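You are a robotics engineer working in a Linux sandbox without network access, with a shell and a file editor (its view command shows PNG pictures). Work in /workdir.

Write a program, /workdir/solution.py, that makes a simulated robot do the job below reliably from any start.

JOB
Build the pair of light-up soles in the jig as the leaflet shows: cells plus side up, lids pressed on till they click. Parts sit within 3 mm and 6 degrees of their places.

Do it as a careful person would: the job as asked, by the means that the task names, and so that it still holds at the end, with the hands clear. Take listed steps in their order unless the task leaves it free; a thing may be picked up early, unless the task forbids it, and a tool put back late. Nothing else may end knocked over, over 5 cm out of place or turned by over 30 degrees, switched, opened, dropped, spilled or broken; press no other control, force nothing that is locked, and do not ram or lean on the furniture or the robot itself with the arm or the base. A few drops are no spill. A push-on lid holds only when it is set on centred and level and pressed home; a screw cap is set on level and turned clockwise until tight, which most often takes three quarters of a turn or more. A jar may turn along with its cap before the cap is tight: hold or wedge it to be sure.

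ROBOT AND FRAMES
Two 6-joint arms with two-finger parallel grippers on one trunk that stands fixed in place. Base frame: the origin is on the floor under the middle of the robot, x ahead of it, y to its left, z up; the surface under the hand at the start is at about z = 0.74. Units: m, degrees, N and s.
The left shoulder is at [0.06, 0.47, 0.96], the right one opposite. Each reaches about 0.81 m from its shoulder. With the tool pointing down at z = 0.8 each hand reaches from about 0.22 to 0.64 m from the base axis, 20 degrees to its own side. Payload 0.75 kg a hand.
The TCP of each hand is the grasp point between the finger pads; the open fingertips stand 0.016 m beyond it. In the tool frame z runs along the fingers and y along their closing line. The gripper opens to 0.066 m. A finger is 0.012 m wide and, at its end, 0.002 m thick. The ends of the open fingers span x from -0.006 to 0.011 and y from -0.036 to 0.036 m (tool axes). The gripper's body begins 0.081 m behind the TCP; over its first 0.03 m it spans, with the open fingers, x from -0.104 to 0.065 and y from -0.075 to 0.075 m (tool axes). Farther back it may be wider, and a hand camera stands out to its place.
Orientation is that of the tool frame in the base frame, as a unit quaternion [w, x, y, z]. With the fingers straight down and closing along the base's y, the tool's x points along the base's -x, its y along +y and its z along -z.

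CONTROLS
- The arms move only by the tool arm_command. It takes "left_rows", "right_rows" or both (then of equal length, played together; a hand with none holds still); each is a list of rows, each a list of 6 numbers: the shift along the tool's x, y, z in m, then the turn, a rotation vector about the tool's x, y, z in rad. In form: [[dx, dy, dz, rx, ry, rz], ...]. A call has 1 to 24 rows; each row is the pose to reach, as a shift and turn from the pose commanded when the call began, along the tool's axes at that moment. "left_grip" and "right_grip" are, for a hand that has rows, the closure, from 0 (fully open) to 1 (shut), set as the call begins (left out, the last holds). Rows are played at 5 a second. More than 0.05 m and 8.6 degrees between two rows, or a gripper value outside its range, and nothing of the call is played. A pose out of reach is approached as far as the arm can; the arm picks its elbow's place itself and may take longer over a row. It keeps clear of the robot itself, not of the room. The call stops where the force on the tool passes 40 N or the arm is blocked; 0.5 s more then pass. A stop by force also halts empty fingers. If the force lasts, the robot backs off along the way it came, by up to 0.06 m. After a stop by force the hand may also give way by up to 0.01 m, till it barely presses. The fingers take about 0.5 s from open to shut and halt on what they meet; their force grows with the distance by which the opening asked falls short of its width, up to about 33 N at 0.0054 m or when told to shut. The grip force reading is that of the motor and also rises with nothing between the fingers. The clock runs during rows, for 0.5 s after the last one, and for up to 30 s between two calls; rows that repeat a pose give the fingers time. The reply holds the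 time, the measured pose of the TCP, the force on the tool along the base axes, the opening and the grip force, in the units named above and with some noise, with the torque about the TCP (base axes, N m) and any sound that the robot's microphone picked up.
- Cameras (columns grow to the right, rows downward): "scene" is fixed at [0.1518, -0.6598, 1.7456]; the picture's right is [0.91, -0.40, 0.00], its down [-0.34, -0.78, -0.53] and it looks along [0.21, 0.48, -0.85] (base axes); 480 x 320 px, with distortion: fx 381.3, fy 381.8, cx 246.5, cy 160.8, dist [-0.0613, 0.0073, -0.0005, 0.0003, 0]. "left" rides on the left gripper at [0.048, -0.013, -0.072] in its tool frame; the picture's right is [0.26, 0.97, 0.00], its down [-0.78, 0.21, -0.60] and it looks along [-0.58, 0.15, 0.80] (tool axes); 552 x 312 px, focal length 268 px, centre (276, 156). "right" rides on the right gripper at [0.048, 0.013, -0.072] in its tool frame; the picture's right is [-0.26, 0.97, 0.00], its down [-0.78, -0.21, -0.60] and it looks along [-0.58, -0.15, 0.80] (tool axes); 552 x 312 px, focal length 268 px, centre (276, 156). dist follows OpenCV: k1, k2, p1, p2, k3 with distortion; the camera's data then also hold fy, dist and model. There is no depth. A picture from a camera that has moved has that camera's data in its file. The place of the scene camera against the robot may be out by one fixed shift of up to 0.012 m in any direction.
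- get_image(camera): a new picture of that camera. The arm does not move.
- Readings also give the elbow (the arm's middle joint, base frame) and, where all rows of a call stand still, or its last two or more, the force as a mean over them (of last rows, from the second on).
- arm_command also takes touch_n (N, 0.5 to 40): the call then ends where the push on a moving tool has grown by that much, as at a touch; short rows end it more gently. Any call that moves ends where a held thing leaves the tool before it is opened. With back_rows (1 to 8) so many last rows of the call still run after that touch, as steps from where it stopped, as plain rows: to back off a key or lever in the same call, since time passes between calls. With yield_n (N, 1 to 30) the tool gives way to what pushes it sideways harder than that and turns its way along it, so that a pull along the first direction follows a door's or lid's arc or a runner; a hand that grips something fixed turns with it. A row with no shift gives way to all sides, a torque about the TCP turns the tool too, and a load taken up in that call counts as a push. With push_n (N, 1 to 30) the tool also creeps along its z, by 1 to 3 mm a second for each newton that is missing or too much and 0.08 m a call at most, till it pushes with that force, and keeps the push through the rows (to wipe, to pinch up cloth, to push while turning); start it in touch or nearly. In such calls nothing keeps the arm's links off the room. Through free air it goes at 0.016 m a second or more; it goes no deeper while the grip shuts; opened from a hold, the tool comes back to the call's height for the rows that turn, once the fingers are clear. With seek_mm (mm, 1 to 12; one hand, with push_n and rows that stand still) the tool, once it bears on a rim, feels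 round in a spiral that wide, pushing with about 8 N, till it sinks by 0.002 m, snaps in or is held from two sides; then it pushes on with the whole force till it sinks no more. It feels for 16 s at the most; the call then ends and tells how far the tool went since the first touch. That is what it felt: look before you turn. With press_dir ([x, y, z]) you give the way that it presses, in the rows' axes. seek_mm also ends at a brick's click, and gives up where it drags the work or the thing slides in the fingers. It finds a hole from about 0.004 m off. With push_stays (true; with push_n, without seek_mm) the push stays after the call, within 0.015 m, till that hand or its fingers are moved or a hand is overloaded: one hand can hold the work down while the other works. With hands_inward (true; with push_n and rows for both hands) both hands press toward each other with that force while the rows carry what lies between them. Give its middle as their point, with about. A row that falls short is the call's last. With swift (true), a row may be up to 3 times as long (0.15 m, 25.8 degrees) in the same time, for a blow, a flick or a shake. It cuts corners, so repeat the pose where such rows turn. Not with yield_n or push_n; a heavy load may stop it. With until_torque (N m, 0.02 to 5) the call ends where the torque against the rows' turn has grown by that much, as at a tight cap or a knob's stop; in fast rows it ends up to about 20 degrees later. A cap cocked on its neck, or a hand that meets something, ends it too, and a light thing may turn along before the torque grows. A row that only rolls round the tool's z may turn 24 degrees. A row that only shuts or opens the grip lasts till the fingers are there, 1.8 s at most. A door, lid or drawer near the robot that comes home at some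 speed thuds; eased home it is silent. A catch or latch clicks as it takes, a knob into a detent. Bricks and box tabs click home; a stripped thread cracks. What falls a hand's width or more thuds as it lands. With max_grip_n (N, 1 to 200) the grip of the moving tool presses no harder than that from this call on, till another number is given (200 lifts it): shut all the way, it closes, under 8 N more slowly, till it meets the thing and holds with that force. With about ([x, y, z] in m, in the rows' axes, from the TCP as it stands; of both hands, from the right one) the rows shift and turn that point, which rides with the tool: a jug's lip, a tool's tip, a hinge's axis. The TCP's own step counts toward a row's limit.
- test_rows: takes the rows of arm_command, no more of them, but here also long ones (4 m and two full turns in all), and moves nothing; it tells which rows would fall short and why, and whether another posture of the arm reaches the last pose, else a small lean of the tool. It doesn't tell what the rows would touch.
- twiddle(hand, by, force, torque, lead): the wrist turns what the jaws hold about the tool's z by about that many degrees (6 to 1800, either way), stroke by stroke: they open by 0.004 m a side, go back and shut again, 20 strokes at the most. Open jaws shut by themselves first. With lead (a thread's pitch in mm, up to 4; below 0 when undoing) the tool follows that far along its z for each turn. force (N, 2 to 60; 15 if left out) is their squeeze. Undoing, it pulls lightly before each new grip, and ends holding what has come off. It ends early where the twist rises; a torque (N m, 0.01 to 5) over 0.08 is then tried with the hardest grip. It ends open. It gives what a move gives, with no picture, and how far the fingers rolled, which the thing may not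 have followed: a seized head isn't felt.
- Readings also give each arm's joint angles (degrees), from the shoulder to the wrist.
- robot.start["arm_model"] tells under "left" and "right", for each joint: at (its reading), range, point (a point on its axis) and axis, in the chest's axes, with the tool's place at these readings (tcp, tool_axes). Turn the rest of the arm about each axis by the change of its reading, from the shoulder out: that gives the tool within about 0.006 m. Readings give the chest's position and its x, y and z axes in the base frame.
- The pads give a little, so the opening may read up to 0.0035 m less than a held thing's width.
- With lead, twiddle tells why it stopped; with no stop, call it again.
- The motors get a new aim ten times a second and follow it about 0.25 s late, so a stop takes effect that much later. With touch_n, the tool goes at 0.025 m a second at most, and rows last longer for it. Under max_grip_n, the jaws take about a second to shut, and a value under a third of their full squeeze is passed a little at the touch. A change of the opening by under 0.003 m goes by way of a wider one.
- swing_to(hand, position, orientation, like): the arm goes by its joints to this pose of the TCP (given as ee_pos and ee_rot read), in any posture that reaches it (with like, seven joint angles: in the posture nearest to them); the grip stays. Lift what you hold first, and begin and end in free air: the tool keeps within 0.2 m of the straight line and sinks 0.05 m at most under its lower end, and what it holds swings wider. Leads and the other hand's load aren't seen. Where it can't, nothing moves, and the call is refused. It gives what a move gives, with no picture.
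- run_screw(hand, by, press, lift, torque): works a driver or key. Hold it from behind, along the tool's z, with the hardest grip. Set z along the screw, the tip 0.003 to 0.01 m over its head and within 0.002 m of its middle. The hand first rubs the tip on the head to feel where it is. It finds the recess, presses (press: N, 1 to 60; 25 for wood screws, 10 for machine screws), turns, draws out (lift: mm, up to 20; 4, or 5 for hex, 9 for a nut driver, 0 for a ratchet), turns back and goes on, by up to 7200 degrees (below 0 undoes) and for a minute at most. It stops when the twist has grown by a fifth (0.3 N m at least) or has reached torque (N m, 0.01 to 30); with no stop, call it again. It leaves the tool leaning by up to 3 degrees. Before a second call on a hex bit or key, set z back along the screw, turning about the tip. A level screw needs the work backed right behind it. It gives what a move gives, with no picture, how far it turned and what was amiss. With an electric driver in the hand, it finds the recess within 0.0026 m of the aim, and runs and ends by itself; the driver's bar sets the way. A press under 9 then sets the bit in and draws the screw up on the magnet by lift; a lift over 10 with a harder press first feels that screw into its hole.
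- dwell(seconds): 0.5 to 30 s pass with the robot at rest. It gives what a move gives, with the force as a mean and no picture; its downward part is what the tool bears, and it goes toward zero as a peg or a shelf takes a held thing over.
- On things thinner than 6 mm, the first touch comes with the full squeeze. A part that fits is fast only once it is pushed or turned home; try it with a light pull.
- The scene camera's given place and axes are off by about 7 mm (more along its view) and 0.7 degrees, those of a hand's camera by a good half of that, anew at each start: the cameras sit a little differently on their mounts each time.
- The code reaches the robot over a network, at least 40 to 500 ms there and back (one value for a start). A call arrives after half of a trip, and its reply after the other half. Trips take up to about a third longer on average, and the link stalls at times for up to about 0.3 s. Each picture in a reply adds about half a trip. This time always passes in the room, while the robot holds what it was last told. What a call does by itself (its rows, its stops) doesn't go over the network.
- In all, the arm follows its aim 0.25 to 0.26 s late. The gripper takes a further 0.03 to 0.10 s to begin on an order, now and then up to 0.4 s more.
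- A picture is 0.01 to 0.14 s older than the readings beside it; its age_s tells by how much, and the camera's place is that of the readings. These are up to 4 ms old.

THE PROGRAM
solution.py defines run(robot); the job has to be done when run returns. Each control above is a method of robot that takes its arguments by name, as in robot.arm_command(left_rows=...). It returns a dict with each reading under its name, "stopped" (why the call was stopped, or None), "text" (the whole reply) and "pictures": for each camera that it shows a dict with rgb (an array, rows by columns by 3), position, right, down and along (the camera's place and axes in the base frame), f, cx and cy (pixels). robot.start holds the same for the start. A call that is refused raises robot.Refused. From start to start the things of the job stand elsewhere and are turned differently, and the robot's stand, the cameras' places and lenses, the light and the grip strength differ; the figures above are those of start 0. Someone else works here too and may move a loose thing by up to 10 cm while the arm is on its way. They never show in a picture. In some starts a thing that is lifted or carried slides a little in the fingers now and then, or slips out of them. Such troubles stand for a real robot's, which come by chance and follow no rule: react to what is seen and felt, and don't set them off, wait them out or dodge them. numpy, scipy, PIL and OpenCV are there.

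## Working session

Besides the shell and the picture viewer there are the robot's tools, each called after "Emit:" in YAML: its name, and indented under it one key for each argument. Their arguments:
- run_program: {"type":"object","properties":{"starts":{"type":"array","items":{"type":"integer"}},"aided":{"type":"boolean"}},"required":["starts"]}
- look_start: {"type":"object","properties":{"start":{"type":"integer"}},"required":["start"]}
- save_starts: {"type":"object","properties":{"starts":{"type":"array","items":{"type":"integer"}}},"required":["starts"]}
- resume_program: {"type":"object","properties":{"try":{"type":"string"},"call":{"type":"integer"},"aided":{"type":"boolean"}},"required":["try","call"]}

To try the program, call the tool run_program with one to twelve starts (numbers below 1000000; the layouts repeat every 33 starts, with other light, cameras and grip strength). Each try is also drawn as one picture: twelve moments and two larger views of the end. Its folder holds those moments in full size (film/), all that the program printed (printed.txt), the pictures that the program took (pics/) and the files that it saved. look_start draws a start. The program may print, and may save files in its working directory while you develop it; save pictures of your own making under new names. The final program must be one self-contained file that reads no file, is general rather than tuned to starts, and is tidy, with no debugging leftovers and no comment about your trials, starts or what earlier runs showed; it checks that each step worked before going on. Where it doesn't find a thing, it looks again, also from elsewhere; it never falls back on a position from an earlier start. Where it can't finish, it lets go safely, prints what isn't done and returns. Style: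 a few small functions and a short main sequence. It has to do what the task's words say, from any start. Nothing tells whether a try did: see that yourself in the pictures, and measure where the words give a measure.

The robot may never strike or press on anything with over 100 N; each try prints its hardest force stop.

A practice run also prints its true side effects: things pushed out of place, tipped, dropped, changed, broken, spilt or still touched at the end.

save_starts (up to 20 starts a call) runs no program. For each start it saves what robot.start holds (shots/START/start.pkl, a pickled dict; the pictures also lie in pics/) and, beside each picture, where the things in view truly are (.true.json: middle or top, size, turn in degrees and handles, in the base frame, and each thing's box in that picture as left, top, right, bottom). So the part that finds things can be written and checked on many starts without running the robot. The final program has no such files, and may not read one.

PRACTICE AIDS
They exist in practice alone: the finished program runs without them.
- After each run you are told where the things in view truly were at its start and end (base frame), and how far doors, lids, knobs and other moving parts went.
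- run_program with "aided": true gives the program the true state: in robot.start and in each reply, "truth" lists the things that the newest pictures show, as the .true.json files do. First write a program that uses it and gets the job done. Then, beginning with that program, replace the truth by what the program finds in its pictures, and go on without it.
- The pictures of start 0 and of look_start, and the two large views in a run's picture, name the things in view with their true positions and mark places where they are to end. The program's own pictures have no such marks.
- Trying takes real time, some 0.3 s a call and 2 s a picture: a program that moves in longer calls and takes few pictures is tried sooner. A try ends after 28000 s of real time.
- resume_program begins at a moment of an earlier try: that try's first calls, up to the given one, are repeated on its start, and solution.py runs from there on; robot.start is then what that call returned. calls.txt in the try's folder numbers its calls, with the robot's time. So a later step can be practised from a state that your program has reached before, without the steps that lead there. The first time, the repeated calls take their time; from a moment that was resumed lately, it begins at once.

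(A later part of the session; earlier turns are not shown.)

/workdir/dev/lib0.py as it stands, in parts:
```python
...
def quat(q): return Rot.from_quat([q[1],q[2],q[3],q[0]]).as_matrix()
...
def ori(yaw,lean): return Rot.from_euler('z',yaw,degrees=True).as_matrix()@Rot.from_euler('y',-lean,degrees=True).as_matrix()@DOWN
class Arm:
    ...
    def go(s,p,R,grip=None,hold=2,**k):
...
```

View /workdir/v/a.png

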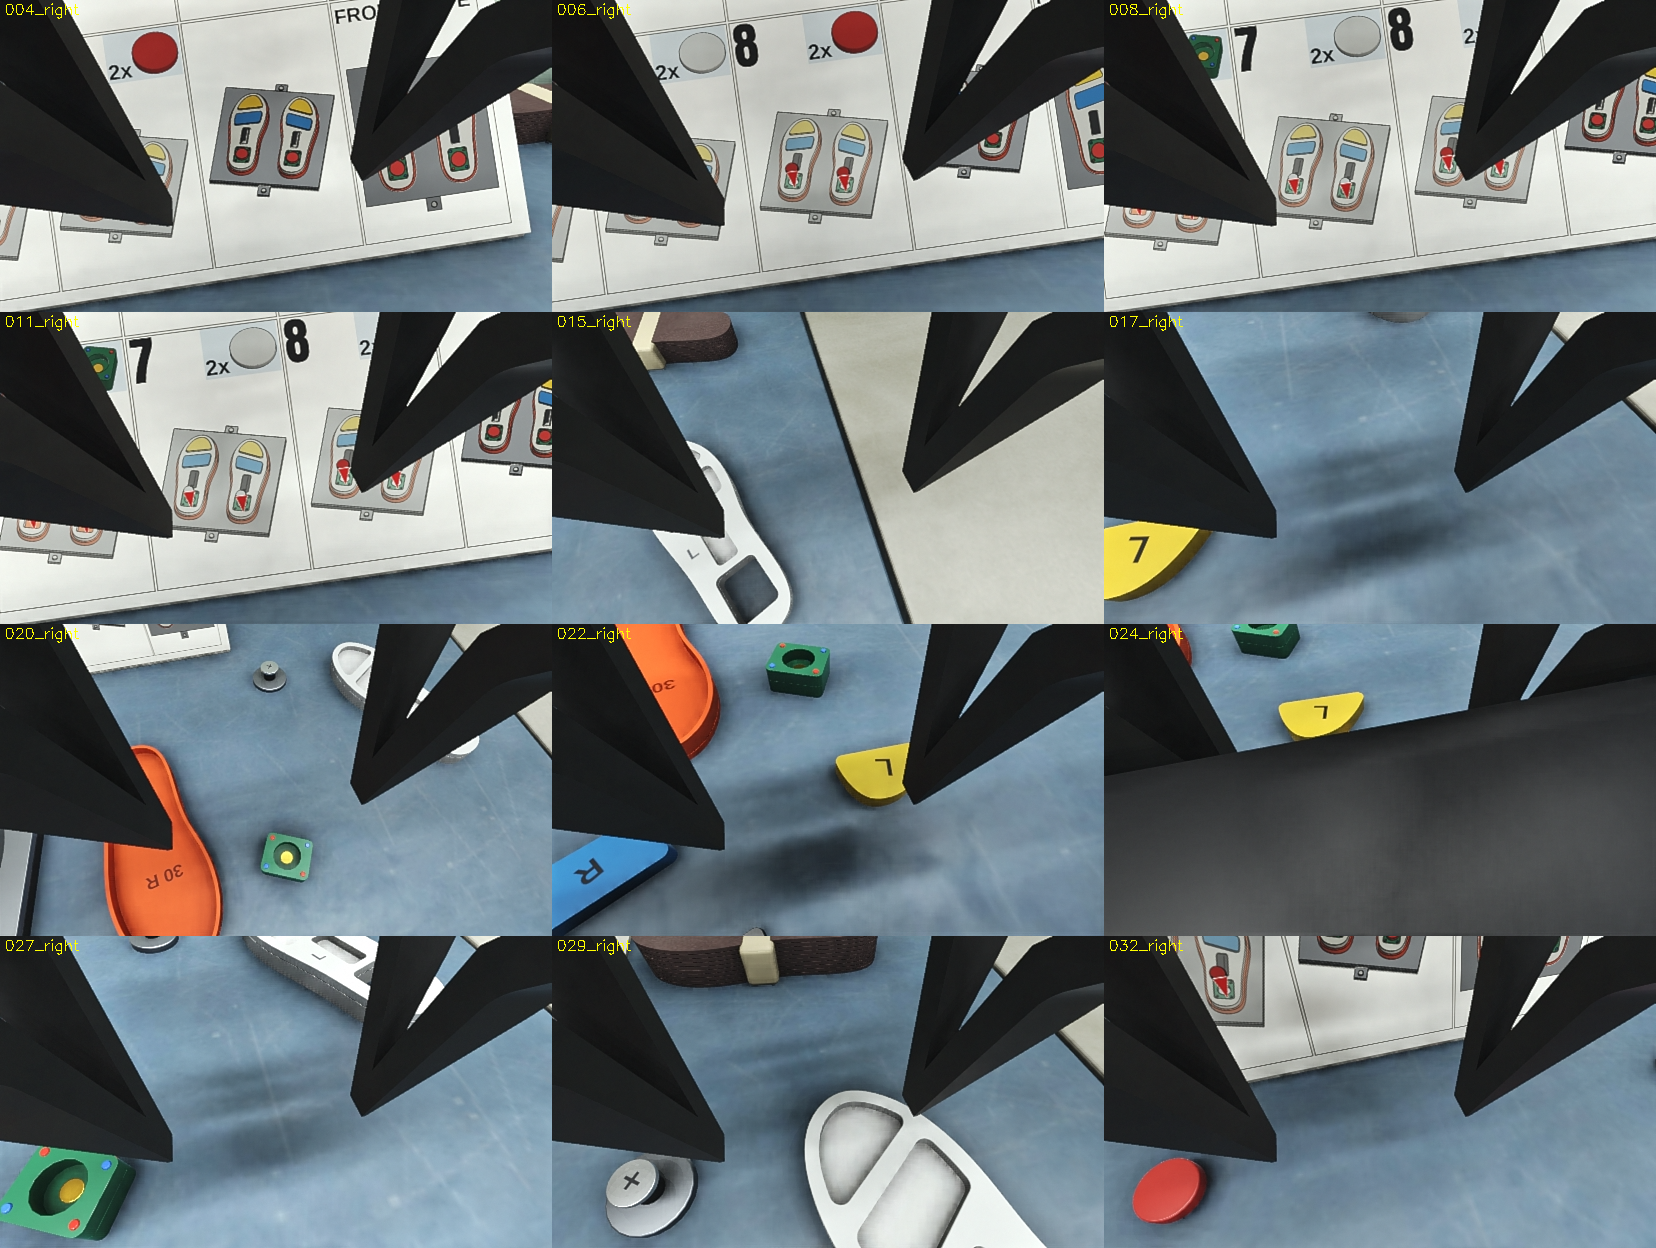

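View /workdir/v/b.png

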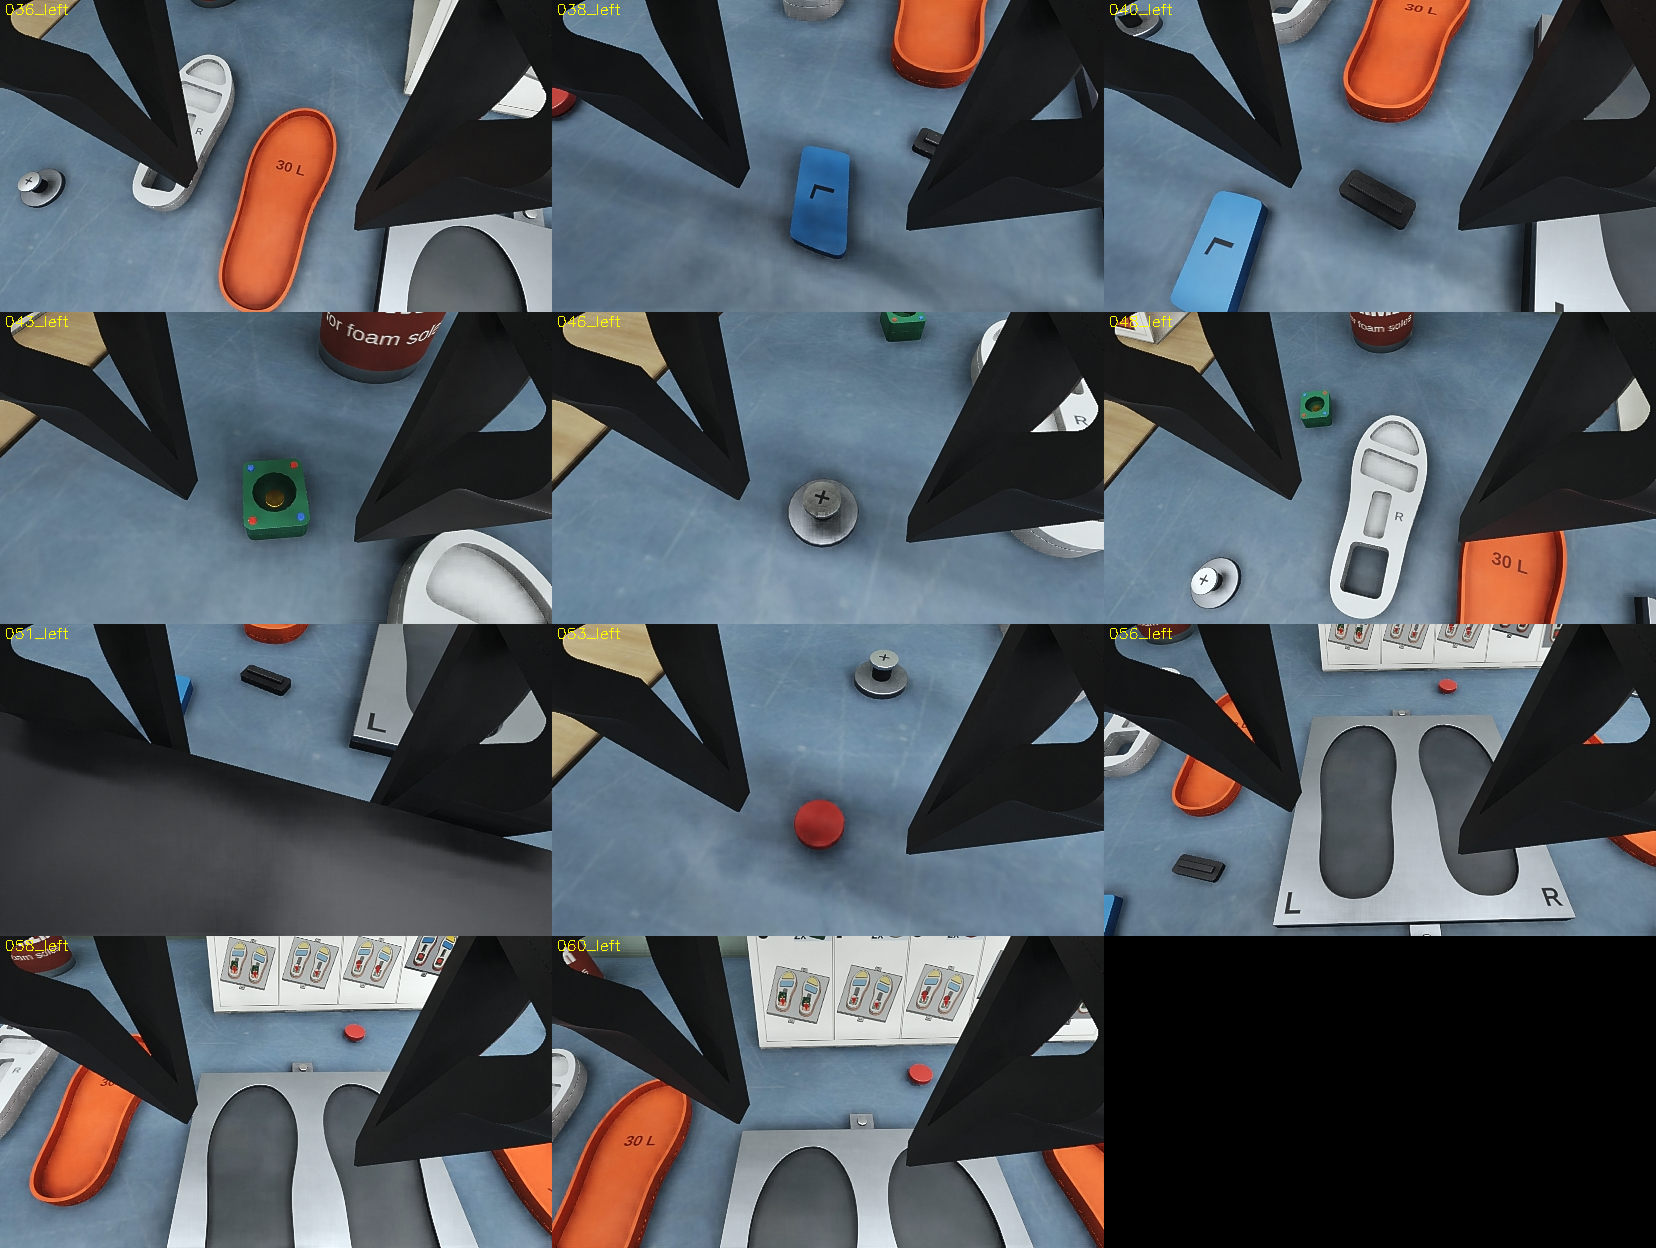

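```bash
cd /workdir && cat > dev/top.py <<'EOF'
import cv2,numpy as np,pickle,json
def proj(c,P):
    R=np.array([c['right'],c['down'],c['along']]);X=(P-np.array(c['position']))@R.T
    x=X[...,0]/X[...,2];y=X[...,1]/X[...,2]
    if 'dist' in c:
        k1,k2,p1,p2,k3=c['dist'];r=x*x+y*y;s=1+k1*r+k2*r*r+k3*r**3
        x,y=x*s+2*p1*x*y+p2*(r+2*x*x),y*s+p1*(r+2*y*y)+2*p2*x*y
    return np.stack([c['f']*x+c['cx'],c.get('fy',c['f'])*y+c['cy']],-1),X[...,2]
def top(c,x0,x1,y0,y1,res,z=0.75):
    xs=np.arange(x1,x0,-res);ys=np.arange(y1,y0,-res)
    P=np.stack(np.broadcast_arrays(xs[:,None],ys[None,:],z),-1)
    uv,d=proj(c,P);uv[d<0]=-10
    return cv2.remap(c['rgb'],uv[...,0].astype('f'),uv[...,1].astype('f'),cv2.INTER_CUBIC)
if __name__=='__main__':
    ims=[]
    for s in range(33):
        d=pickle.load(open(f'shots/{s}/start.pkl','rb'))
        a=[top(d['pictures'][k],0.15,0.8,-0.3,0.3,0.0025) for k in ('scene','left','right')]
        im=a[0].copy()
        for b in a[1:]:
            m=(im.max(2)<75)&(b.max(2)>45); im[m]=b[m]
        im=im[...,::-1].copy()
        for x in (0.3,0.4,0.5,0.6): cv2.line(im,(0,int((0.8-x)/0.0025)),(240,int((0.8-x)/0.0025)),(0,255,0) if x==0.5 else (0,140,0),1)
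        for y in (-.1,0,.1): cv2.line(im,(int((0.3-y)/0.0025),0),(int((0.3-y)/0.0025),260),(0,255,0) if y==0 else (0,140,0),1)
        for y in (-.47,.47): cv2.circle(im,(int((0.3-y)/0.0025),int(0.74/0.0025)),int(0.6/0.0025),(0,0,255),1)
        cv2.putText(im,str(s),(3,15),0,0.6,(0,255,255),2)
        ims.append(im)
    while len(ims)%7: ims.append(ims[0]*0)
    cv2.imwrite('v/a.png',np.vstack([np.hstack(ims[i:i+7]) for i in range(0,len(ims),7)]))
EOF
python3 dev/top.py
```

```text
(no output)
```

View /workdir/v/a.png

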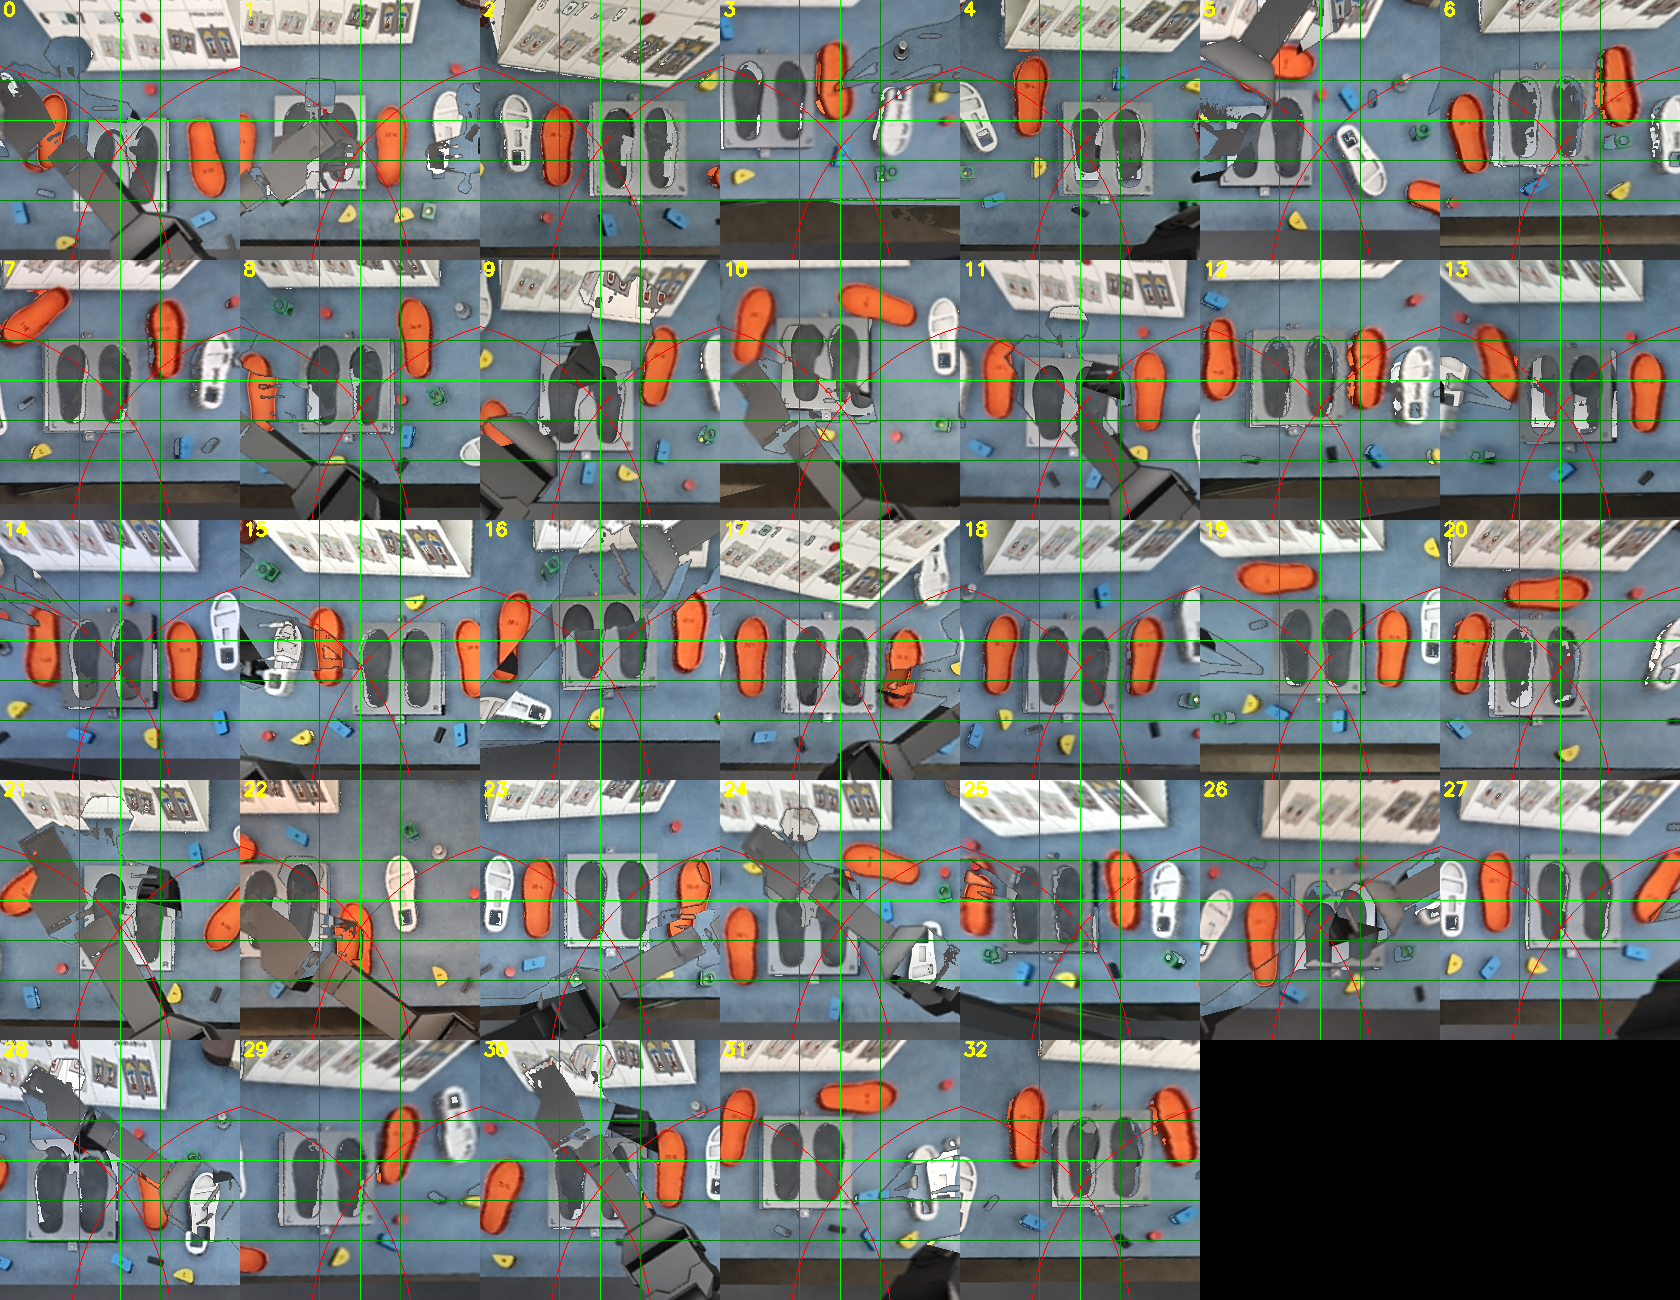

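```bash
cd /workdir && cat >> dev/lib0.py <<'EOF'

def Rz(a): c,s=np.cos(a),np.sin(a); return np.array([[c,-s,0],[s,c,0],[0,0,1.]])
def Ry(a): c,s=np.cos(a),np.sin(a); return np.array([[c,0,s],[0,1,0],[-s,0,c]])
L1,L2,L3,OFF=0.3058,0.3,0.1997,np.radians(11.22)
def fk(h,q):
    "q: heading, shoulder, elbow, roll, pitch, roll (rad)"
    S=np.array([0.06,0.47 if h=='left' else -0.47,0.96])
    A=Rz(q[0]); e=S+A@Ry(q[1]+OFF)@[0,0,L1]; F=A@Ry(q[1]+q[2]); w=e+F@[0,0,L2]
    R=F@Rz(q[3])@Ry(q[4])@Rz(q[5])
    return w+R[:,2]*L3,R
def ik(h,p,R):
    S=np.array([0.06,0.47 if h=='left' else -0.47,0.96])
    w=p-R[:,2]*L3-S; d=np.linalg.norm(w); a=np.arctan2(w[1],w[0])
    if d>L1+L2: return None
    up=np.arctan2(np.hypot(w[0],w[1]),w[2])-np.arccos((L1*L1+d*d-L2*L2)/(2*L1*d))
    fo=up+np.arccos((d*d-L1*L1-L2*L2)/(2*L1*L2))
    M=(Rz(a)@Ry(fo)).T@R
    return np.array([a,up-OFF,fo-up+OFF,np.arctan2(M[1,2],M[0,2]),np.arccos(M[2,2]),np.arctan2(M[2,1],-M[2,0])])
def meas(o,h): return np.array(o[h+'_ee_pos']),quat(o[h+'_ee_rot'])
EOF
cat > solution.py <<'EOF'
import sys; sys.path.insert(0,'/workdir/dev')
from lib0 import *
import pickle
def run(robot):
    L=Arm(robot,'left');R=Arm(robot,'right')
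    R.go([0.3,-0.4,1.0],ori(0,0))
    log=[]
    t0=time.time()
    for p,Rr in (([0.40,0.3,0.85],ori(0,0)),([0.5,0.0,0.83],ori(-40,25))):
        L.go(p,Rr)
        q0=ik('left',L.p,L.R)
        for j in range(6):
            q=q0.copy()
            for st in [0.3]*6+[-0.3]*10+[0.3]*4:
                q[j]+=np.radians(st)
                o=L.go(*fk('left',q),hold=1)
                log.append((j,q.copy(),ik('left',*meas(o,'left')),o['left_wrist_force'],o['left_wrist_torque'],o['left_joint angles']))
    print('real',time.time()-t0)
    pickle.dump(log,open('log.pkl','wb'))
EOF
python3 -c "
import sys; sys.path.insert(0,'dev')
from lib0 import *
import pickle
for s in (0,1,5):
  d=pickle.load(open(f'shots/{s}/start.pkl','rb'))
  for h in ('left','right'): print(np.degrees(ik(h,*meas(d,h))).round(2),d['arm_model'][h]['at'])
"
```

```text
[-5.518e+01  3.173e+01  5.352e+01  6.000e-02  9.583e+01 -5.483e+01] [55.19, 31.74, 0.0, 53.5, -0.03, 95.88, 54.86]
[4.152e+01 1.080e+01 8.358e+01 4.000e-02 8.635e+01 4.129e+01] [41.54, 10.83, 0.0, 83.54, 0.02, 86.41, 41.3]
[-5.158e+01  1.450e+01  7.806e+01 -2.000e-02  8.833e+01 -5.135e+01] [51.58, 14.54, 0.0, 78.02, 0.04, 88.37, 51.3]
[5.150e+01 1.418e+01 8.335e+01 2.000e-02 8.337e+01 5.127e+01] [51.5, 14.16, 0.0, 83.36, 0.04, 83.38, 51.24]
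[-3.445e+01  7.680e+00  8.009e+01 -7.000e-02  9.315e+01 -3.434e+01] [34.49, 7.75, 0.0, 80.01, 0.03, 93.25, 34.32]
[ 5.300e+01  2.134e+01  7.324e+01 -3.000e-02  8.641e+01  5.278e+01] [52.99, 21.33, 0.0, 73.24, 0.03, 86.44, 52.71]
```

Emit:
run_program:
  starts: [0,1]

```text
start 0: the program ran to its end; ended at 300 s after 243 calls; force stops 0; side effects: none; picture: runs/006_start0/film.png
truly, at the start (base frame, m): left outsole middle [0.465, 0.182, 0.747], turned -90.0 degrees; left midsole middle [0.501, -0.494, 0.749], turned -65.0 degrees; left ball cushion middle [0.269, 0.222, 0.744], turned -178.0 degrees; left toe cushion middle [0.273, -0.359, 0.744], turned 76.0 degrees; shank middle [0.317, 0.162, 0.744], turned 167.0 degrees; heel light middle [0.594, 0.402, 0.748], turned -67.0 degrees; coin cell middle [0.404, 0.41, 0.758], turned -89.0 degrees; right outsole middle [0.402, -0.23, 0.747], turned 101.0 degrees; right midsole middle [0.511, 0.298, 0.749], turned -84.0 degrees; right ball cushion middle [0.253, -0.224, 0.744], turned 128.0 degrees; right toe cushion middle [0.195, 0.112, 0.744], turned -46.0 degrees; shank middle [0.196, -0.287, 0.744], turned 109.0 degrees; heel light middle [0.363, -0.333, 0.748], turned -26.0 degrees; coin cell middle [0.568, -0.368, 0.758], turned -127.0 degrees; cell lid middle [0.279, 0.414, 0.745], turned -20.0 degrees; cell lid middle [0.571, -0.095, 0.745], turned -63.0 degrees
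truly, at the end (base frame, m): left outsole middle [0.465, 0.182, 0.747], turned -90.0 degrees; left midsole middle [0.501, -0.494, 0.749], turned -65.0 degrees; left ball cushion middle [0.269, 0.222, 0.744], turned -178.0 degrees; left toe cushion middle [0.273, -0.359, 0.744], turned 76.0 degrees; shank middle [0.317, 0.162, 0.744], turned 167.0 degrees; heel light middle [0.594, 0.402, 0.748], turned -67.0 degrees; coin cell middle [0.404, 0.41, 0.758], turned -89.0 degrees; right outsole middle [0.402, -0.23, 0.747], turned 101.0 degrees; right midsole middle [0.511, 0.298, 0.749], turned -84.0 degrees; right toe cushion middle [0.195, 0.112, 0.744], turned -46.0 degrees; shank middle [0.196, -0.287, 0.744], turned 109.0 degrees; heel light middle [0.363, -0.333, 0.748], turned -26.0 degrees; coin cell middle [0.568, -0.368, 0.758], turned -127.0 degrees; cell lid middle [0.279, 0.414, 0.745], turned -20.0 degrees; cell lid middle [0.571, -0.095, 0.745], turned -63.0 degrees; sole leaflet middle [0.717, -0.12, 0.873], turned -89.0 degrees
0005 -0.0028] [0.11 0.51 0.31] None 280.5 [-9.3, 9.8, -1.6] [47.9, 52.4, 0.0, 54.5, -4.2, 48.9, 9.1]
left cmd [ 0.5  -0.    0.83] err [-0.0009  0.001  -0.003 ] [0.39 0.66 0.15] None 281.7 [-9.3, 10.4, -1.7] [47.9, 52.4, 0.0, 54.5, -4.2, 49.2, 8.7]
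left cmd [ 0.5  -0.    0.83] err [-0.0005  0.0008 -0.0026] [0.29 0.6  0.19] None 282.9 [-0.4, 1.4, 0.7] [47.9, 52.4, 0.0, 54.4, -4.3, 49.1, 8.4]
left cmd [ 0.5  -0.    0.83] err [-0.0013  0.     -0.0025] [ 0.22  0.7  -0.14] None 284.1 [-12.0, 11.9, -0.6] [47.9, 52.4, 0.0, 54.4, -4.0, 49.2, 8.3]
left cmd [ 0.5  -0.    0.83] err [-0.0011 -0.0001 -0.0023] [ 0.27  0.52 -0.41] None 285.3 [-6.3, 6.7, -0.4] [47.9, 52.4, 0.0, 54.3, -4.0, 49.2, 8.3]
left cmd [ 0.5  -0.    0.83] err [-0.001  -0.0002 -0.0021] [ 0.31  0.48 -0.33] None 286.6 [-8.6, 10.5, -1.1] [47.9, 52.4, 0.0, 54.3, -3.9, 49.2, 8.6]
left cmd [ 0.5  -0.    0.83] err [-0.0009 -0.0002 -0.0018] [ 0.28  0.6  -0.28] None 287.8 [-9.7, 9.6, -0.6] [47.9, 52.4, 0.0, 54.2, -3.9, 49.2, 8.8]
left cmd [ 0.5  -0.    0.83] err [-0.0008 -0.0003 -0.0017] [ 0.33  0.55 -0.3 ] None 289.0 [-7.9, 9.2, -0.6] [47.9, 52.4, 0.0, 54.2, -3.9, 49.3, 9.2]
left cmd [ 0.5  -0.    0.83] err [-0.0007 -0.0004 -0.0015] [ 0.22  0.46 -0.23] None 290.2 [-9.2, 9.0, -0.8] [47.9, 52.4, 0.0, 54.1, -3.9, 49.3, 9.5]
left cmd [ 0.5  -0.    0.83] err [-0.0006 -0.0005 -0.0013] [ 0.21  0.54 -0.33] None 291.4 [-8.1, 9.2, 0.1] [47.9, 52.4, 0.0, 54.1, -3.9, 49.3, 9.8]
left cmd [ 0.5  -0.    0.83] err [-0.0002 -0.0006 -0.0013] [ 0.16  0.53 -0.37] None 292.6 [-8.9, 9.4, -0.4] [47.9, 52.4, 0.0, 54.1, -3.9, 49.3, 10.0]
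left cmd [ 0.5  -0.    0.83] err [ 0.0004 -0.0003 -0.0003] [ 0.35  0.35 -0.1 ] None 293.8 [-13.7, 14.9, 0.6] [47.9, 52.4, 0.0, 53.9, -4.2, 49.5, 10.6]
left cmd [ 0.5  -0.    0.83] err [ 0.0008 -0.0008  0.    ] [ 0.13  0.27 -0.09] None 295.0 [2.5, -1.6, 2.0] [47.9, 52.4, 0.0, 53.8, -4.2, 49.4, 11.0]
left cmd [ 0.5  -0.    0.83] err [ 0.0008 -0.0007 -0.0001] [0.03 0.35 0.18] None 296.2 [-4.5, 5.3, -0.2] [47.9, 52.5, 0.0, 53.8, -4.2, 49.3, 11.0]
left cmd [ 0.5  -0.    0.83] err [ 0.0011 -0.001   0.0002] [0.07 0.24 0.13] None 297.4 [4.2, -4.2, 0.8] [47.9, 52.5, 0.0, 53.8, -4.2, 49.3, 10.6]
left cmd [ 0.5  -0.    0.83] err [ 0.0011 -0.001   0.0001] [-0.03  0.32  0.41] None 298.6 [-1.7, 1.7, -0.2] [47.9, 52.5, 0.0, 53.8, -4.2, 49.2, 10.6]
left cmd [ 0.5  -0.    0.83] err [ 0.001 -0.001  0.   ] [-0.07  0.35  0.32] None 299.9 [0.9, -1.4, 0.9] [47.9, 52.5, 0.0, 53.8, -4.2, 49.3, 10.3]
real 304.9576451778412

start 1: the program ran to its end; ended at 253 s after 243 calls; force stops 0; side effects: none; picture: runs/006_start1/film.png
truly, at the start (base frame, m): left outsole middle [0.41, 0.323, 0.747], turned -90.0 degrees; left midsole middle [0.463, -0.187, 0.749], turned -90.0 degrees; left ball cushion middle [0.511, 0.461, 0.744], turned -90.0 degrees; left toe cushion middle [0.257, -0.081, 0.744], turned -85.0 degrees; shank middle [0.372, 0.441, 0.744], turned 162.0 degrees; heel light middle [0.341, 0.502, 0.748], turned 100.0 degrees; coin cell middle [0.668, 0.472, 0.758], turned -70.0 degrees; right outsole middle [0.425, -0.049, 0.747], turned -93.0 degrees; right midsole middle [0.629, 0.57, 0.749], turned 77.0 degrees; right ball cushion middle [0.365, -0.311, 0.744], turned -150.0 degrees; right toe cushion middle [0.256, 0.055, 0.744], turned 157.0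 degrees; shank middle [0.53, -0.297, 0.744], turned -68.0 degrees; heel light middle [0.266, -0.141, 0.748], turned 79.0 degrees; coin cell middle [0.61, -0.288, 0.758], turned -85.0 degrees; cell lid middle [0.267, 0.484, 0.745], turned -72.0 degrees; cell lid middle [0.615, -0.209, 0.745], turned -169.0 degrees
truly, at the end (base frame, m): left outsole middle [0.41, 0.323, 0.747], turned -90.0 degrees; left midsole middle [0.463, -0.187, 0.749], turned -90.0 degrees; left ball cushion middle [0.511, 0.461, 0.744], turned -90.0 degrees; left toe cushion middle [0.257, -0.081, 0.744], turned -85.0 degrees; shank middle [0.372, 0.441, 0.744], turned 162.0 degrees; heel light middle [0.341, 0.502, 0.748], turned 100.0 degrees; coin cell middle [0.668, 0.472, 0.758], turned -70.0 degrees; right outsole middle [0.425, -0.049, 0.747], turned -93.0 degrees; right midsole middle [0.629, 0.57, 0.749], turned 77.0 degrees; right ball cushion middle [0.365, -0.311, 0.744], turned -150.0 degrees; right toe cushion middle [0.256, 0.055, 0.744], turned 157.0 degrees; shank middle [0.53, -0.297, 0.744], turned -68.0 degrees; heel light middle [0.266, -0.141, 0.748], turned 79.0 degrees; coin cell middle [0.61, -0.288, 0.758], turned -85.0 degrees; cell lid middle [0.267, 0.484, 0.745], turned -72.0 degrees; cell lid middle [0.615, -0.209, 0.745], turned -169.0 degrees
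0.0004 -0.0032] [ 0.34  0.25 -0.03] None 236.3 [6.8, -8.3, 0.8] [47.9, 52.7, 0.0, 54.0, -4.4, 49.1, 8.8]
left cmd [ 0.5  -0.    0.83] err [ 0.0003 -0.0004 -0.0033] [0.29 0.46 0.27] None 237.3 [0.7, -2.3, -0.1] [47.9, 52.7, 0.0, 54.0, -4.4, 49.1, 8.8]
left cmd [ 0.5  -0.    0.83] err [ 0.0004 -0.0006 -0.0034] [0.16 0.26 0.17] None 238.3 [6.4, -7.5, 0.3] [47.9, 52.7, 0.0, 54.1, -4.4, 48.9, 8.4]
left cmd [ 0.5  -0.    0.83] err [-0.0004  0.     -0.0039] [ 0.35  0.41 -0.08] None 239.3 [-7.8, 8.5, -1.2] [47.9, 52.7, 0.0, 54.1, -4.3, 49.2, 8.4]
left cmd [ 0.5  -0.    0.83] err [ 0.0003  0.0004 -0.0039] [0.57 0.31 0.15] None 240.3 [-2.4, 2.0, -0.1] [47.9, 52.7, 0.0, 54.1, -4.6, 49.2, 9.0]
left cmd [ 0.5  -0.    0.83] err [-0.0009 -0.0006 -0.004 ] [ 0.28  0.49 -0.22] None 241.3 [-2.0, 1.5, -0.2] [47.9, 52.7, 0.0, 54.0, -4.1, 49.2, 8.9]
left cmd [ 0.5  -0.    0.83] err [ 0.0001 -0.0003 -0.0032] [0.37 0.35 0.04] None 242.3 [-8.5, 9.9, 0.1] [47.9, 52.7, 0.0, 54.0, -4.5, 49.2, 9.5]
left cmd [ 0.5  -0.    0.83] err [ 0.0002 -0.0005 -0.003 ] [ 0.47  0.27 -0.24] None 243.4 [-8.4, 10.2, -0.9] [47.9, 52.7, 0.0, 54.0, -4.5, 49.2, 9.5]
left cmd [ 0.5  -0.    0.83] err [-0.0002 -0.0007 -0.0029] [ 0.41  0.24 -0.32] None 244.4 [-2.7, 4.0, -0.1] [47.9, 52.7, 0.0, 53.9, -4.2, 49.2, 9.6]
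left cmd [ 0.5  -0.    0.83] err [-0.0002 -0.0008 -0.0029] [ 0.44  0.31 -0.63] None 245.4 [-3.2, 5.0, -0.3] [47.9, 52.7, 0.0, 53.9, -4.2, 49.2, 9.6]
left cmd [ 0.5  -0.    0.83] err [-0.0001 -0.0009 -0.0028] [ 0.32  0.38 -0.18] None 246.4 [-7.2, 7.2, -0.3] [47.9, 52.7, 0.0, 53.9, -4.2, 49.2, 10.4]
left cmd [ 0.5  -0.    0.83] err [-0.0001 -0.0009 -0.0027] [ 0.41  0.3  -0.45] None 247.5 [-5.4, 6.2, 0.2] [47.9, 52.7, 0.0, 53.9, -4.2, 49.3, 10.4]
left cmd [ 0.5  -0.    0.83] err [ 0.     -0.001  -0.0026] [ 0.51  0.22 -0.72] None 248.5 [-5.2, 5.9, 0.5] [47.9, 52.7, 0.0, 53.8, -4.2, 49.3, 10.4]
left cmd [ 0.5  -0.    0.83] err [ 0.0001 -0.001  -0.0025] [ 0.39  0.31 -0.34] None 249.5 [-6.7, 8.3, -0.4] [47.9, 52.7, 0.0, 53.8, -4.2, 49.3, 10.4]
left cmd [ 0.5  -0.    0.83] err [ 0.0001 -0.0011 -0.0024] [ 0.26  0.29 -0.06] None 250.5 [-6.0, 8.1, -0.3] [47.9, 52.7, 0.0, 53.8, -4.2, 49.3, 10.4]
left cmd [ 0.5  -0.    0.83] err [-0.0001 -0.0005 -0.0043] [0.07 0.37 0.04] None 251.5 [8.3, -8.4, 0.6] [47.9, 52.7, 0.0, 54.2, -4.3, 48.9, 10.4]
left cmd [ 0.5  -0.    0.83] err [-0.0001 -0.0005 -0.0044] [ 0.27  0.32 -0.1 ] None 252.5 [-0.3, -0.9, -0.6] [47.9, 52.7, 0.0, 54.2, -4.3, 48.9, 9.9]
real 267.1045296192169
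```

```bash
cd /workdir && python3 -c "
import pickle,numpy as np
np.set_printoptions(linewidth=220,suppress=True,precision=2)
for s in (0,1):
  log=pickle.load(open(f'runs/006_start{s}/log.pkl','rb'))
  for b in range(12):
    l=log[20*b:20*b+20];j=l[0][0]
    print(j,' '.join('%5.2f'%np.degrees(x[2][j]-x[1][j]) for x in l))
  l=log[120:160]
  if s==0:
    for x in log[160:200]: print(x[0],np.degrees(x[2]-x[1]),x[3],x[4])
"
```

```text
0 -0.12  0.09 -0.16 -0.12 -0.09 -0.07  0.22  0.36  0.32  0.33  0.27  0.30  0.29  0.28  0.24  0.21 -0.08 -0.08 -0.07  0.01
1 -0.50 -0.75 -0.50 -0.85 -0.45 -0.57 -0.27  0.06  0.38  0.67  0.85  0.72  0.86  0.75  0.87  0.51  0.20 -0.09 -0.40 -0.52
2 -0.14 -0.46 -0.27 -0.56 -0.45 -0.55 -0.26  0.06  0.29  0.42  0.37  0.37  0.43  0.55  0.39  0.60  0.17 -0.12 -0.40 -0.19
3 -1.07 -0.79 -1.16 -0.95 -1.18 -1.16 -0.86 -0.69 -0.90 -0.60 -0.62 -0.32 -0.54 -0.82 -0.52 -0.54 -0.84 -1.14 -0.99 -1.29
4 -0.11 -0.41 -0.46 -0.43 -0.45 -0.22  0.19  0.25  0.55  0.35  0.15  0.32  0.63  0.50  0.54  0.13 -0.19 -0.02 -0.09 -0.33
5 -0.03 -0.11 -0.29  0.23 -0.08 -0.17  0.14  0.45  0.41  0.14  0.44  0.40  0.47  0.19  0.49  0.34  0.04  0.22 -0.08 -0.28
0 -0.00 -0.14 -0.13 -0.29 -0.13 -0.20  0.06  0.14 -0.06  0.02  0.06  0.22  0.15  0.13  0.15  0.11 -0.18 -0.24 -0.09 -0.18
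1 -0.20 -0.43 -0.20 -0.53 -0.50 -0.14  0.17  0.50  0.73  0.99  1.24  1.55  1.66  1.72  1.53  1.69  1.33  1.02  0.76  0.37
2 -0.74 -0.96 -0.82 -0.69 -0.62 -0.77 -0.34 -0.13 -0.06 -0.50 -0.15 -0.13 -0.12 -0.65 -0.28 -0.37 -0.55 -0.44 -0.67 -0.71
3 -0.52 -0.38 -0.66 -0.10 -0.40 -0.70 -0.40  0.07  0.12  0.25  0.22  0.03  0.08  0.16  0.08  0.03 -0.25 -0.04 -0.33 -0.36
4  0.11  0.16  0.33  0.06  0.70  0.42  0.77  0.55  0.89  0.31  0.61  0.34  0.64  0.38  0.68  0.41  0.03 -0.30 -0.08  0.64
5  0.03  0.01 -0.31 -0.17  0.04  0.02  0.45  0.70  0.55  0.58  0.57  0.46  0.66  0.78  0.28  0.31  0.01  0.01 -0.29 -0.15
2 [ 0.03  0.43 -0.74 -0.1   0.43 -0.07] [9.3, -8.9, 0.8] [0.15, 0.25, 0.04]
2 [ 0.04  0.44 -0.96 -0.18  0.43 -0.02] [6.5, -7.8, 0.1] [-0.1, -0.19, -0.04]
2 [ 0.    0.5  -0.82 -0.03  0.53 -0.18] [8.1, -9.7, -0.1] [0.23, 0.06, -0.01]
2 [ 0.05  0.38 -0.69 -0.22  0.4   0.06] [7.4, -7.6, -1.6] [-0.14, -0.17, -0.01]
2 [ 0.03  0.44 -0.62 -0.14  0.41 -0.05] [10.0, -9.9, 0.3] [0.17, 0.01, -0.04]
2 [ 0.03  0.46 -0.77 -0.16  0.76 -0.08] [1.9, -2.3, 0.6] [0.0, -0.1, -0.02]
2 [ 0.    0.37 -0.34 -0.04  0.07 -0.12] [9.4, -11.9, -0.2] [0.27, 0.1, 0.01]
2 [ 0.03  0.34 -0.13 -0.21  0.41 -0.02] [-10.0, 11.8, -0.7] [-0.16, -0.27, -0.04]
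2 [ 0.04  0.42 -0.06 -0.22  0.56 -0.  ] [-5.6, 6.5, -0.7] [0.13, 0.02, -0.04]
2 [ 0.02  0.46 -0.5  -0.19  0.72 -0.08] [-3.1, 3.3, 0.7] [0.26, 0.13, -0.02]
2 [ 0.05  0.42 -0.15 -0.33  0.66  0.02] [-3.9, 4.2, 0.5] [0.23, 0.08, -0.03]
2 [ 0.05  0.41 -0.13 -0.26  0.17 -0.1 ] [2.2, -2.0, -0.5] [0.08, 0.21, 0.0]
2 [ 0.03  0.45 -0.12 -0.22  0.58 -0.12] [-9.4, 10.0, -1.0] [-0.29, -0.1, -0.01]
2 [-0.04  0.46 -0.65 -0.11  1.05 -0.3 ] [-8.8, 8.7, 1.2] [0.17, 0.0, -0.02]
2 [-0.    0.35 -0.28 -0.18  0.93 -0.24] [-10.0, 10.8, -0.6] [0.06, -0.02, -0.05]
2 [ 0.03  0.43 -0.37 -0.32  0.64 -0.06] [-0.3, 2.2, 1.2] [0.13, 0.25, 0.02]
2 [ 0.    0.38 -0.55 -0.09  0.53 -0.21] [-4.2, 4.6, -0.1] [-0.15, -0.01, 0.01]
2 [ 0.01  0.4  -0.44 -0.07  0.1  -0.24] [9.0, -9.2, 0.9] [0.12, 0.29, 0.04]
2 [ 0.02  0.38 -0.67 -0.09  0.32 -0.25] [4.0, -4.8, 0.7] [0.03, -0.06, -0.01]
2 [ 0.02  0.42 -0.71 -0.37  0.46  0.37] [7.7, -9.8, 1.2] [0.19, 0.05, -0.02]
3 [-0.01  0.43 -0.68 -0.52  0.47  0.26] [9.2, -10.2, 0.4] [0.13, 0.22, 0.03]
3 [ 0.03  0.39 -0.64 -0.38  0.45  0.3 ] [1.4, -1.3, 0.3] [-0.27, -0.12, 0.03]
3 [ 0.02  0.38 -0.6  -0.66  0.67  0.18] [-4.7, 5.9, -0.5] [-0.23, -0.1, 0.01]
3 [ 0.04  0.41 -0.67 -0.1   0.59  0.03] [2.3, -2.9, 0.8] [0.02, 0.17, 0.02]
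3 [ 0.04  0.42 -0.67 -0.4   0.58  0.03] [3.0, -2.8, 0.4] [0.01, 0.12, -0.01]
3 [ 0.04  0.4  -0.63 -0.7   0.56  0.04] [2.5, -2.8, 0.4] [-0.02, 0.06, 0.0]
3 [ 0.04  0.4  -0.63 -0.4   0.56  0.04] [-2.0, 2.3, -0.5] [-0.14, 0.02, 0.05]
3 [ 0.01  0.46 -0.75  0.07  0.67 -0.19] [4.2, -3.0, -0.8] [-0.04, 0.15, 0.01]
3 [ 0.03  0.37 -0.54  0.12  0.47 -0.09] [3.4, -3.5, 0.0] [0.26, 0.05, -0.02]
3 [ 0.03  0.44 -0.65  0.25  0.55 -0.12] [4.5, -3.9, -0.2] [0.27, 0.08, -0.01]
3 [-0.01  0.35 -0.55  0.22  0.9  -0.28] [-5.0, 6.1, 1.1] [0.16, -0.03, -0.05]
3 [ 0.05  0.34 -0.54  0.03  0.83  0.02] [-6.5, 6.9, -0.3] [0.0, -0.13, -0.06]
3 [ 0.    0.39 -0.66  0.08  0.88 -0.12] [-5.5, 6.5, 1.3] [0.13, 0.03, -0.05]
3 [ 0.01  0.36 -0.6   0.16  0.76 -0.17] [-5.6, 4.5, 0.5] [0.18, 0.05, -0.03]
3 [ 0.    0.42 -0.77  0.08  0.95 -0.08] [-6.0, 7.6, -0.5] [0.01, -0.1, -0.02]
3 [ 0.04  0.42 -0.81  0.03  0.96  0.13] [-6.2, 6.4, 1.2] [0.16, 0.03, -0.04]
3 [ 0.01  0.44 -0.86 -0.25  1.    0.09] [-3.4, 2.6, 0.9] [0.23, 0.06, 0.0]
3 [-0.    0.44 -0.65 -0.04  0.34 -0.16] [9.2, -10.6, 0.4] [0.11, 0.27, 0.03]
3 [-0.    0.43 -0.47 -0.33  0.16 -0.18] [9.1, -11.2, 0.1] [0.1, 0.14, 0.01]
3 [ 0.    0.49 -0.63 -0.36  0.43  0.08] [2.7, -3.3, -1.4] [-0.21, -0.08, 0.04]
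0 -0.15  0.01 -0.14 -0.10 -0.23 -0.29  0.02  0.09  0.14  0.21  0.19  0.30  0.26  0.16 -0.00  0.27 -0.02 -0.32 -0.08 -0.01
1 -0.42 -0.45 -0.30 -0.47 -0.48 -0.33 -0.05  0.25  0.60  0.83  1.14  0.93  1.02  1.14  0.91  1.02  0.72  0.46  0.13 -0.19
2 -0.21 -0.28 -0.48 -0.47 -0.34 -0.15  0.14 -0.01  0.18  0.03  0.22  0.17  0.29  0.25  0.10  0.23 -0.01 -0.23 -0.58 -0.09
3 -0.88 -0.99 -0.77 -0.82 -0.92 -0.71 -0.41 -0.30 -0.84 -0.54 -0.24 -0.58 -0.28 -0.17 -0.64 -0.34 -0.64 -0.62 -0.60 -0.90
4 -0.14 -0.34  0.06  0.06 -0.27  0.05  0.34  0.37  0.55  0.72  0.49  0.28  0.44  0.53  0.39  0.27 -0.03  0.26 -0.04 -0.18
5  0.67  0.37  0.05 -0.26  0.88  0.34  0.63  0.86  1.10  0.39  0.62  0.65  1.07  0.93  1.25  0.45  0.14  0.14  0.44  0.14
0 -0.15 -0.11 -0.04 -0.28 -0.07 -0.21  0.05  0.13  0.14  0.06  0.03  0.17  0.08  0.21  0.19  0.29 -0.03 -0.17 -0.04 -0.16
1 -0.01  0.11 -0.07  0.10 -0.04 -0.18  0.26  0.53  0.96  1.15  1.48  1.81  1.91  2.02  2.16  1.86  1.51  1.14  0.86  0.56
2 -0.70 -0.76 -1.00 -0.80 -0.94 -0.87 -0.96 -0.51 -0.95 -0.71 -0.96 -1.20 -0.97 -1.09 -1.07 -1.16 -0.66 -1.05 -0.88 -0.60
3  0.03 -0.28 -0.44 -0.18 -0.30 -0.25  0.05 -0.14  0.15  0.06 -0.21  0.17 -0.19  0.12  0.35  0.03 -0.27 -0.37 -0.22 -0.53
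4  0.67  0.37  0.34  0.71  0.34  0.37  1.31  0.97  1.26  0.97  1.29  1.20  1.42  0.85  1.04  0.92  0.60  0.57  0.59  0.64
5 -0.40 -0.31  0.02  0.08 -0.21 -0.16  0.19 -0.20  0.37  0.01  0.31  0.38  0.85  0.30  0.60  0.91  0.49  0.11  0.08  0.17
```

```bash
cd /workdir && cat >> dev/lib0.py <<'EOF'
LO=np.radians([-170,-100,20,-170,8,-170]);HI=np.radians([170,68,170,170,120,170])
def okq(q): return q is not None and (q>LO).all() and (q<HI).all()
def jmove(A,p,R,grip=None,hold=2):
    "joint-space move"
    q0=ik(A.h,A.p,A.R);q1=ik(A.h,np.array(p),R)
    n=1
    while True:
        W=[fk(A.h,q0+(q1-q0)*i/n) for i in range(n+1)]
        if all(np.linalg.norm(a[0]-b[0])<0.048 and Rot.from_matrix(a[1].T@b[1]).magnitude()<0.148 for a,b in zip(W,W[1:])):break
        n+=1
    W=W[1:]+[W[-1]]*hold
    for i in range(0,len(W),24):
        rows=[list(np.r_[A.R.T@(a-A.p),Rot.from_matrix(A.R.T@b).as_rotvec()]) for a,b in W[i:i+24]]
        a={A.h+'_rows':rows}
        if grip is not None:a[A.h+'_grip']=grip
        o=A.r.arm_command(**a);A.p,A.R=W[i:i+24][-1]
        if o['stopped'] or 'short' in o['text']: print(o['stopped'],[l for l in o['text'].split('\n') if 'short' in l]); A.p,A.R=meas(o,A.h)
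    A.o=o
    return o
def hand(head,lean,spin):
    "lean toward heading; spin about tool z"
    return ori(head,lean)@Rz(np.radians(spin))
def aimR(h,target,dist,R,off=(0,0)):
    sg=1 if h=='left' else -1
    c=np.array([0.048,-0.013*sg,-0.072]); a=np.array([-0.58,0.15*sg,0.8]);dn=np.array([-0.78,0.21*sg,-0.6]);rt=np.array([0.26*sg,0.97,0])
    v=a+dn*off[1]+rt*off[0]; v/=np.linalg.norm(v)
    return np.array(target)-R@(c+dist*v)
EOF
cat > solution.py <<'EOF'
import sys; sys.path.insert(0,'/workdir/dev')
from lib0 import *
import pickle
JIG={0:(0.39,0),1:(0.445,0.1),2:(0.43,-0.09),3:(0.55,0.19),4:(0.43,-0.02),6:(0.5,0.05),7:(0.49,0.07),12:(0.51,0.07),14:(0.45,0.02),17:(0.44,0.04),18:(0.44,0.02),22:(0.49,0.2)}
def run(robot):
    s=int(os.getcwd().split('start')[-1]);rng=np.random.default_rng(s)
    arms={h:Arm(robot,h) for h in ('left','right')}
    T=robot.start['truth'];log=[];t0=time.time()
    park={'left':[0.3,0.45,1.0],'right':[0.3,-0.45,1.0]}
    for h in arms: jmove(arms[h],park[h],ori(0,0))
    for h,A in arms.items():
        S=np.array([0.06,0.47 if h=='left' else -0.47])
        tg=[(np.r_[JIG[s],0.75],0.26,'jig')]*7
        for t in T:
            if (t['centre'][1]>0)==(h=='left') and t['centre'][0]>0.25:
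                tg+=[(np.array(t['centre']),0.21,t['name'])]*2 if t['size'][1]>0.1 else [(np.array(t['centre']),0.125,t['name'])]
        for c,dist,name in tg:
            rad=np.degrees(np.arctan2(c[1]-S[1],c[0]-S[0]))
            for k in range(300):
                flip=rng.random()<0.5
                R=hand(rad+rng.uniform(-40,40),rng.uniform(0,30) if flip else rng.uniform(-15,20),rng.uniform(-25,25)+180*flip)
                p=aimR(h,c,dist*(rng.uniform(0.75,1.1) if name=='jig' else 1),R,(0,-0.15 if dist<0.2 else -0.1))
                pts=p+(R@np.array([[x,y,z] for x in (-.104,.065) for y in (-.075,.075) for z in (-.081,-.16)]).T).T
                if okq(ik(h,p,R)) and p[2]>0.79 and pts[:,2].min()>0.79 and all(a[0]<0.6 or (a[0]<0.72 and abs(a[1]-JIG[s][1])>0.36) for a in pts) and all(a[0]>0.2 or a[2]>0.86 for a in np.vstack([pts,p])):break
            else: continue
            if A.p[2]<0.88: jmove(A,A.p+[0,0,0.08],A.R,hold=0)
            if p[2]<0.88 and okq(ik(h,p+[0,0,0.08],R)): jmove(A,p+[0,0,0.08],R,hold=0)
            o=jmove(A,p,R)
            im=robot.get_image(camera=h)
            log.append(dict(h=h,name=name,pic=im['pictures'][h],o={k:v for k,v in o.items() if k not in('truth','text')},truth=im['truth'],cmd=(p,R)))
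        jmove(A,A.p+[0,0,0.08],A.R,hold=0);jmove(A,park[h],ori(0,0))
    pickle.dump(log,open('log.pkl','wb'))
    print('real',time.time()-t0,len(log))
EOF
```

```text
(no output)
```

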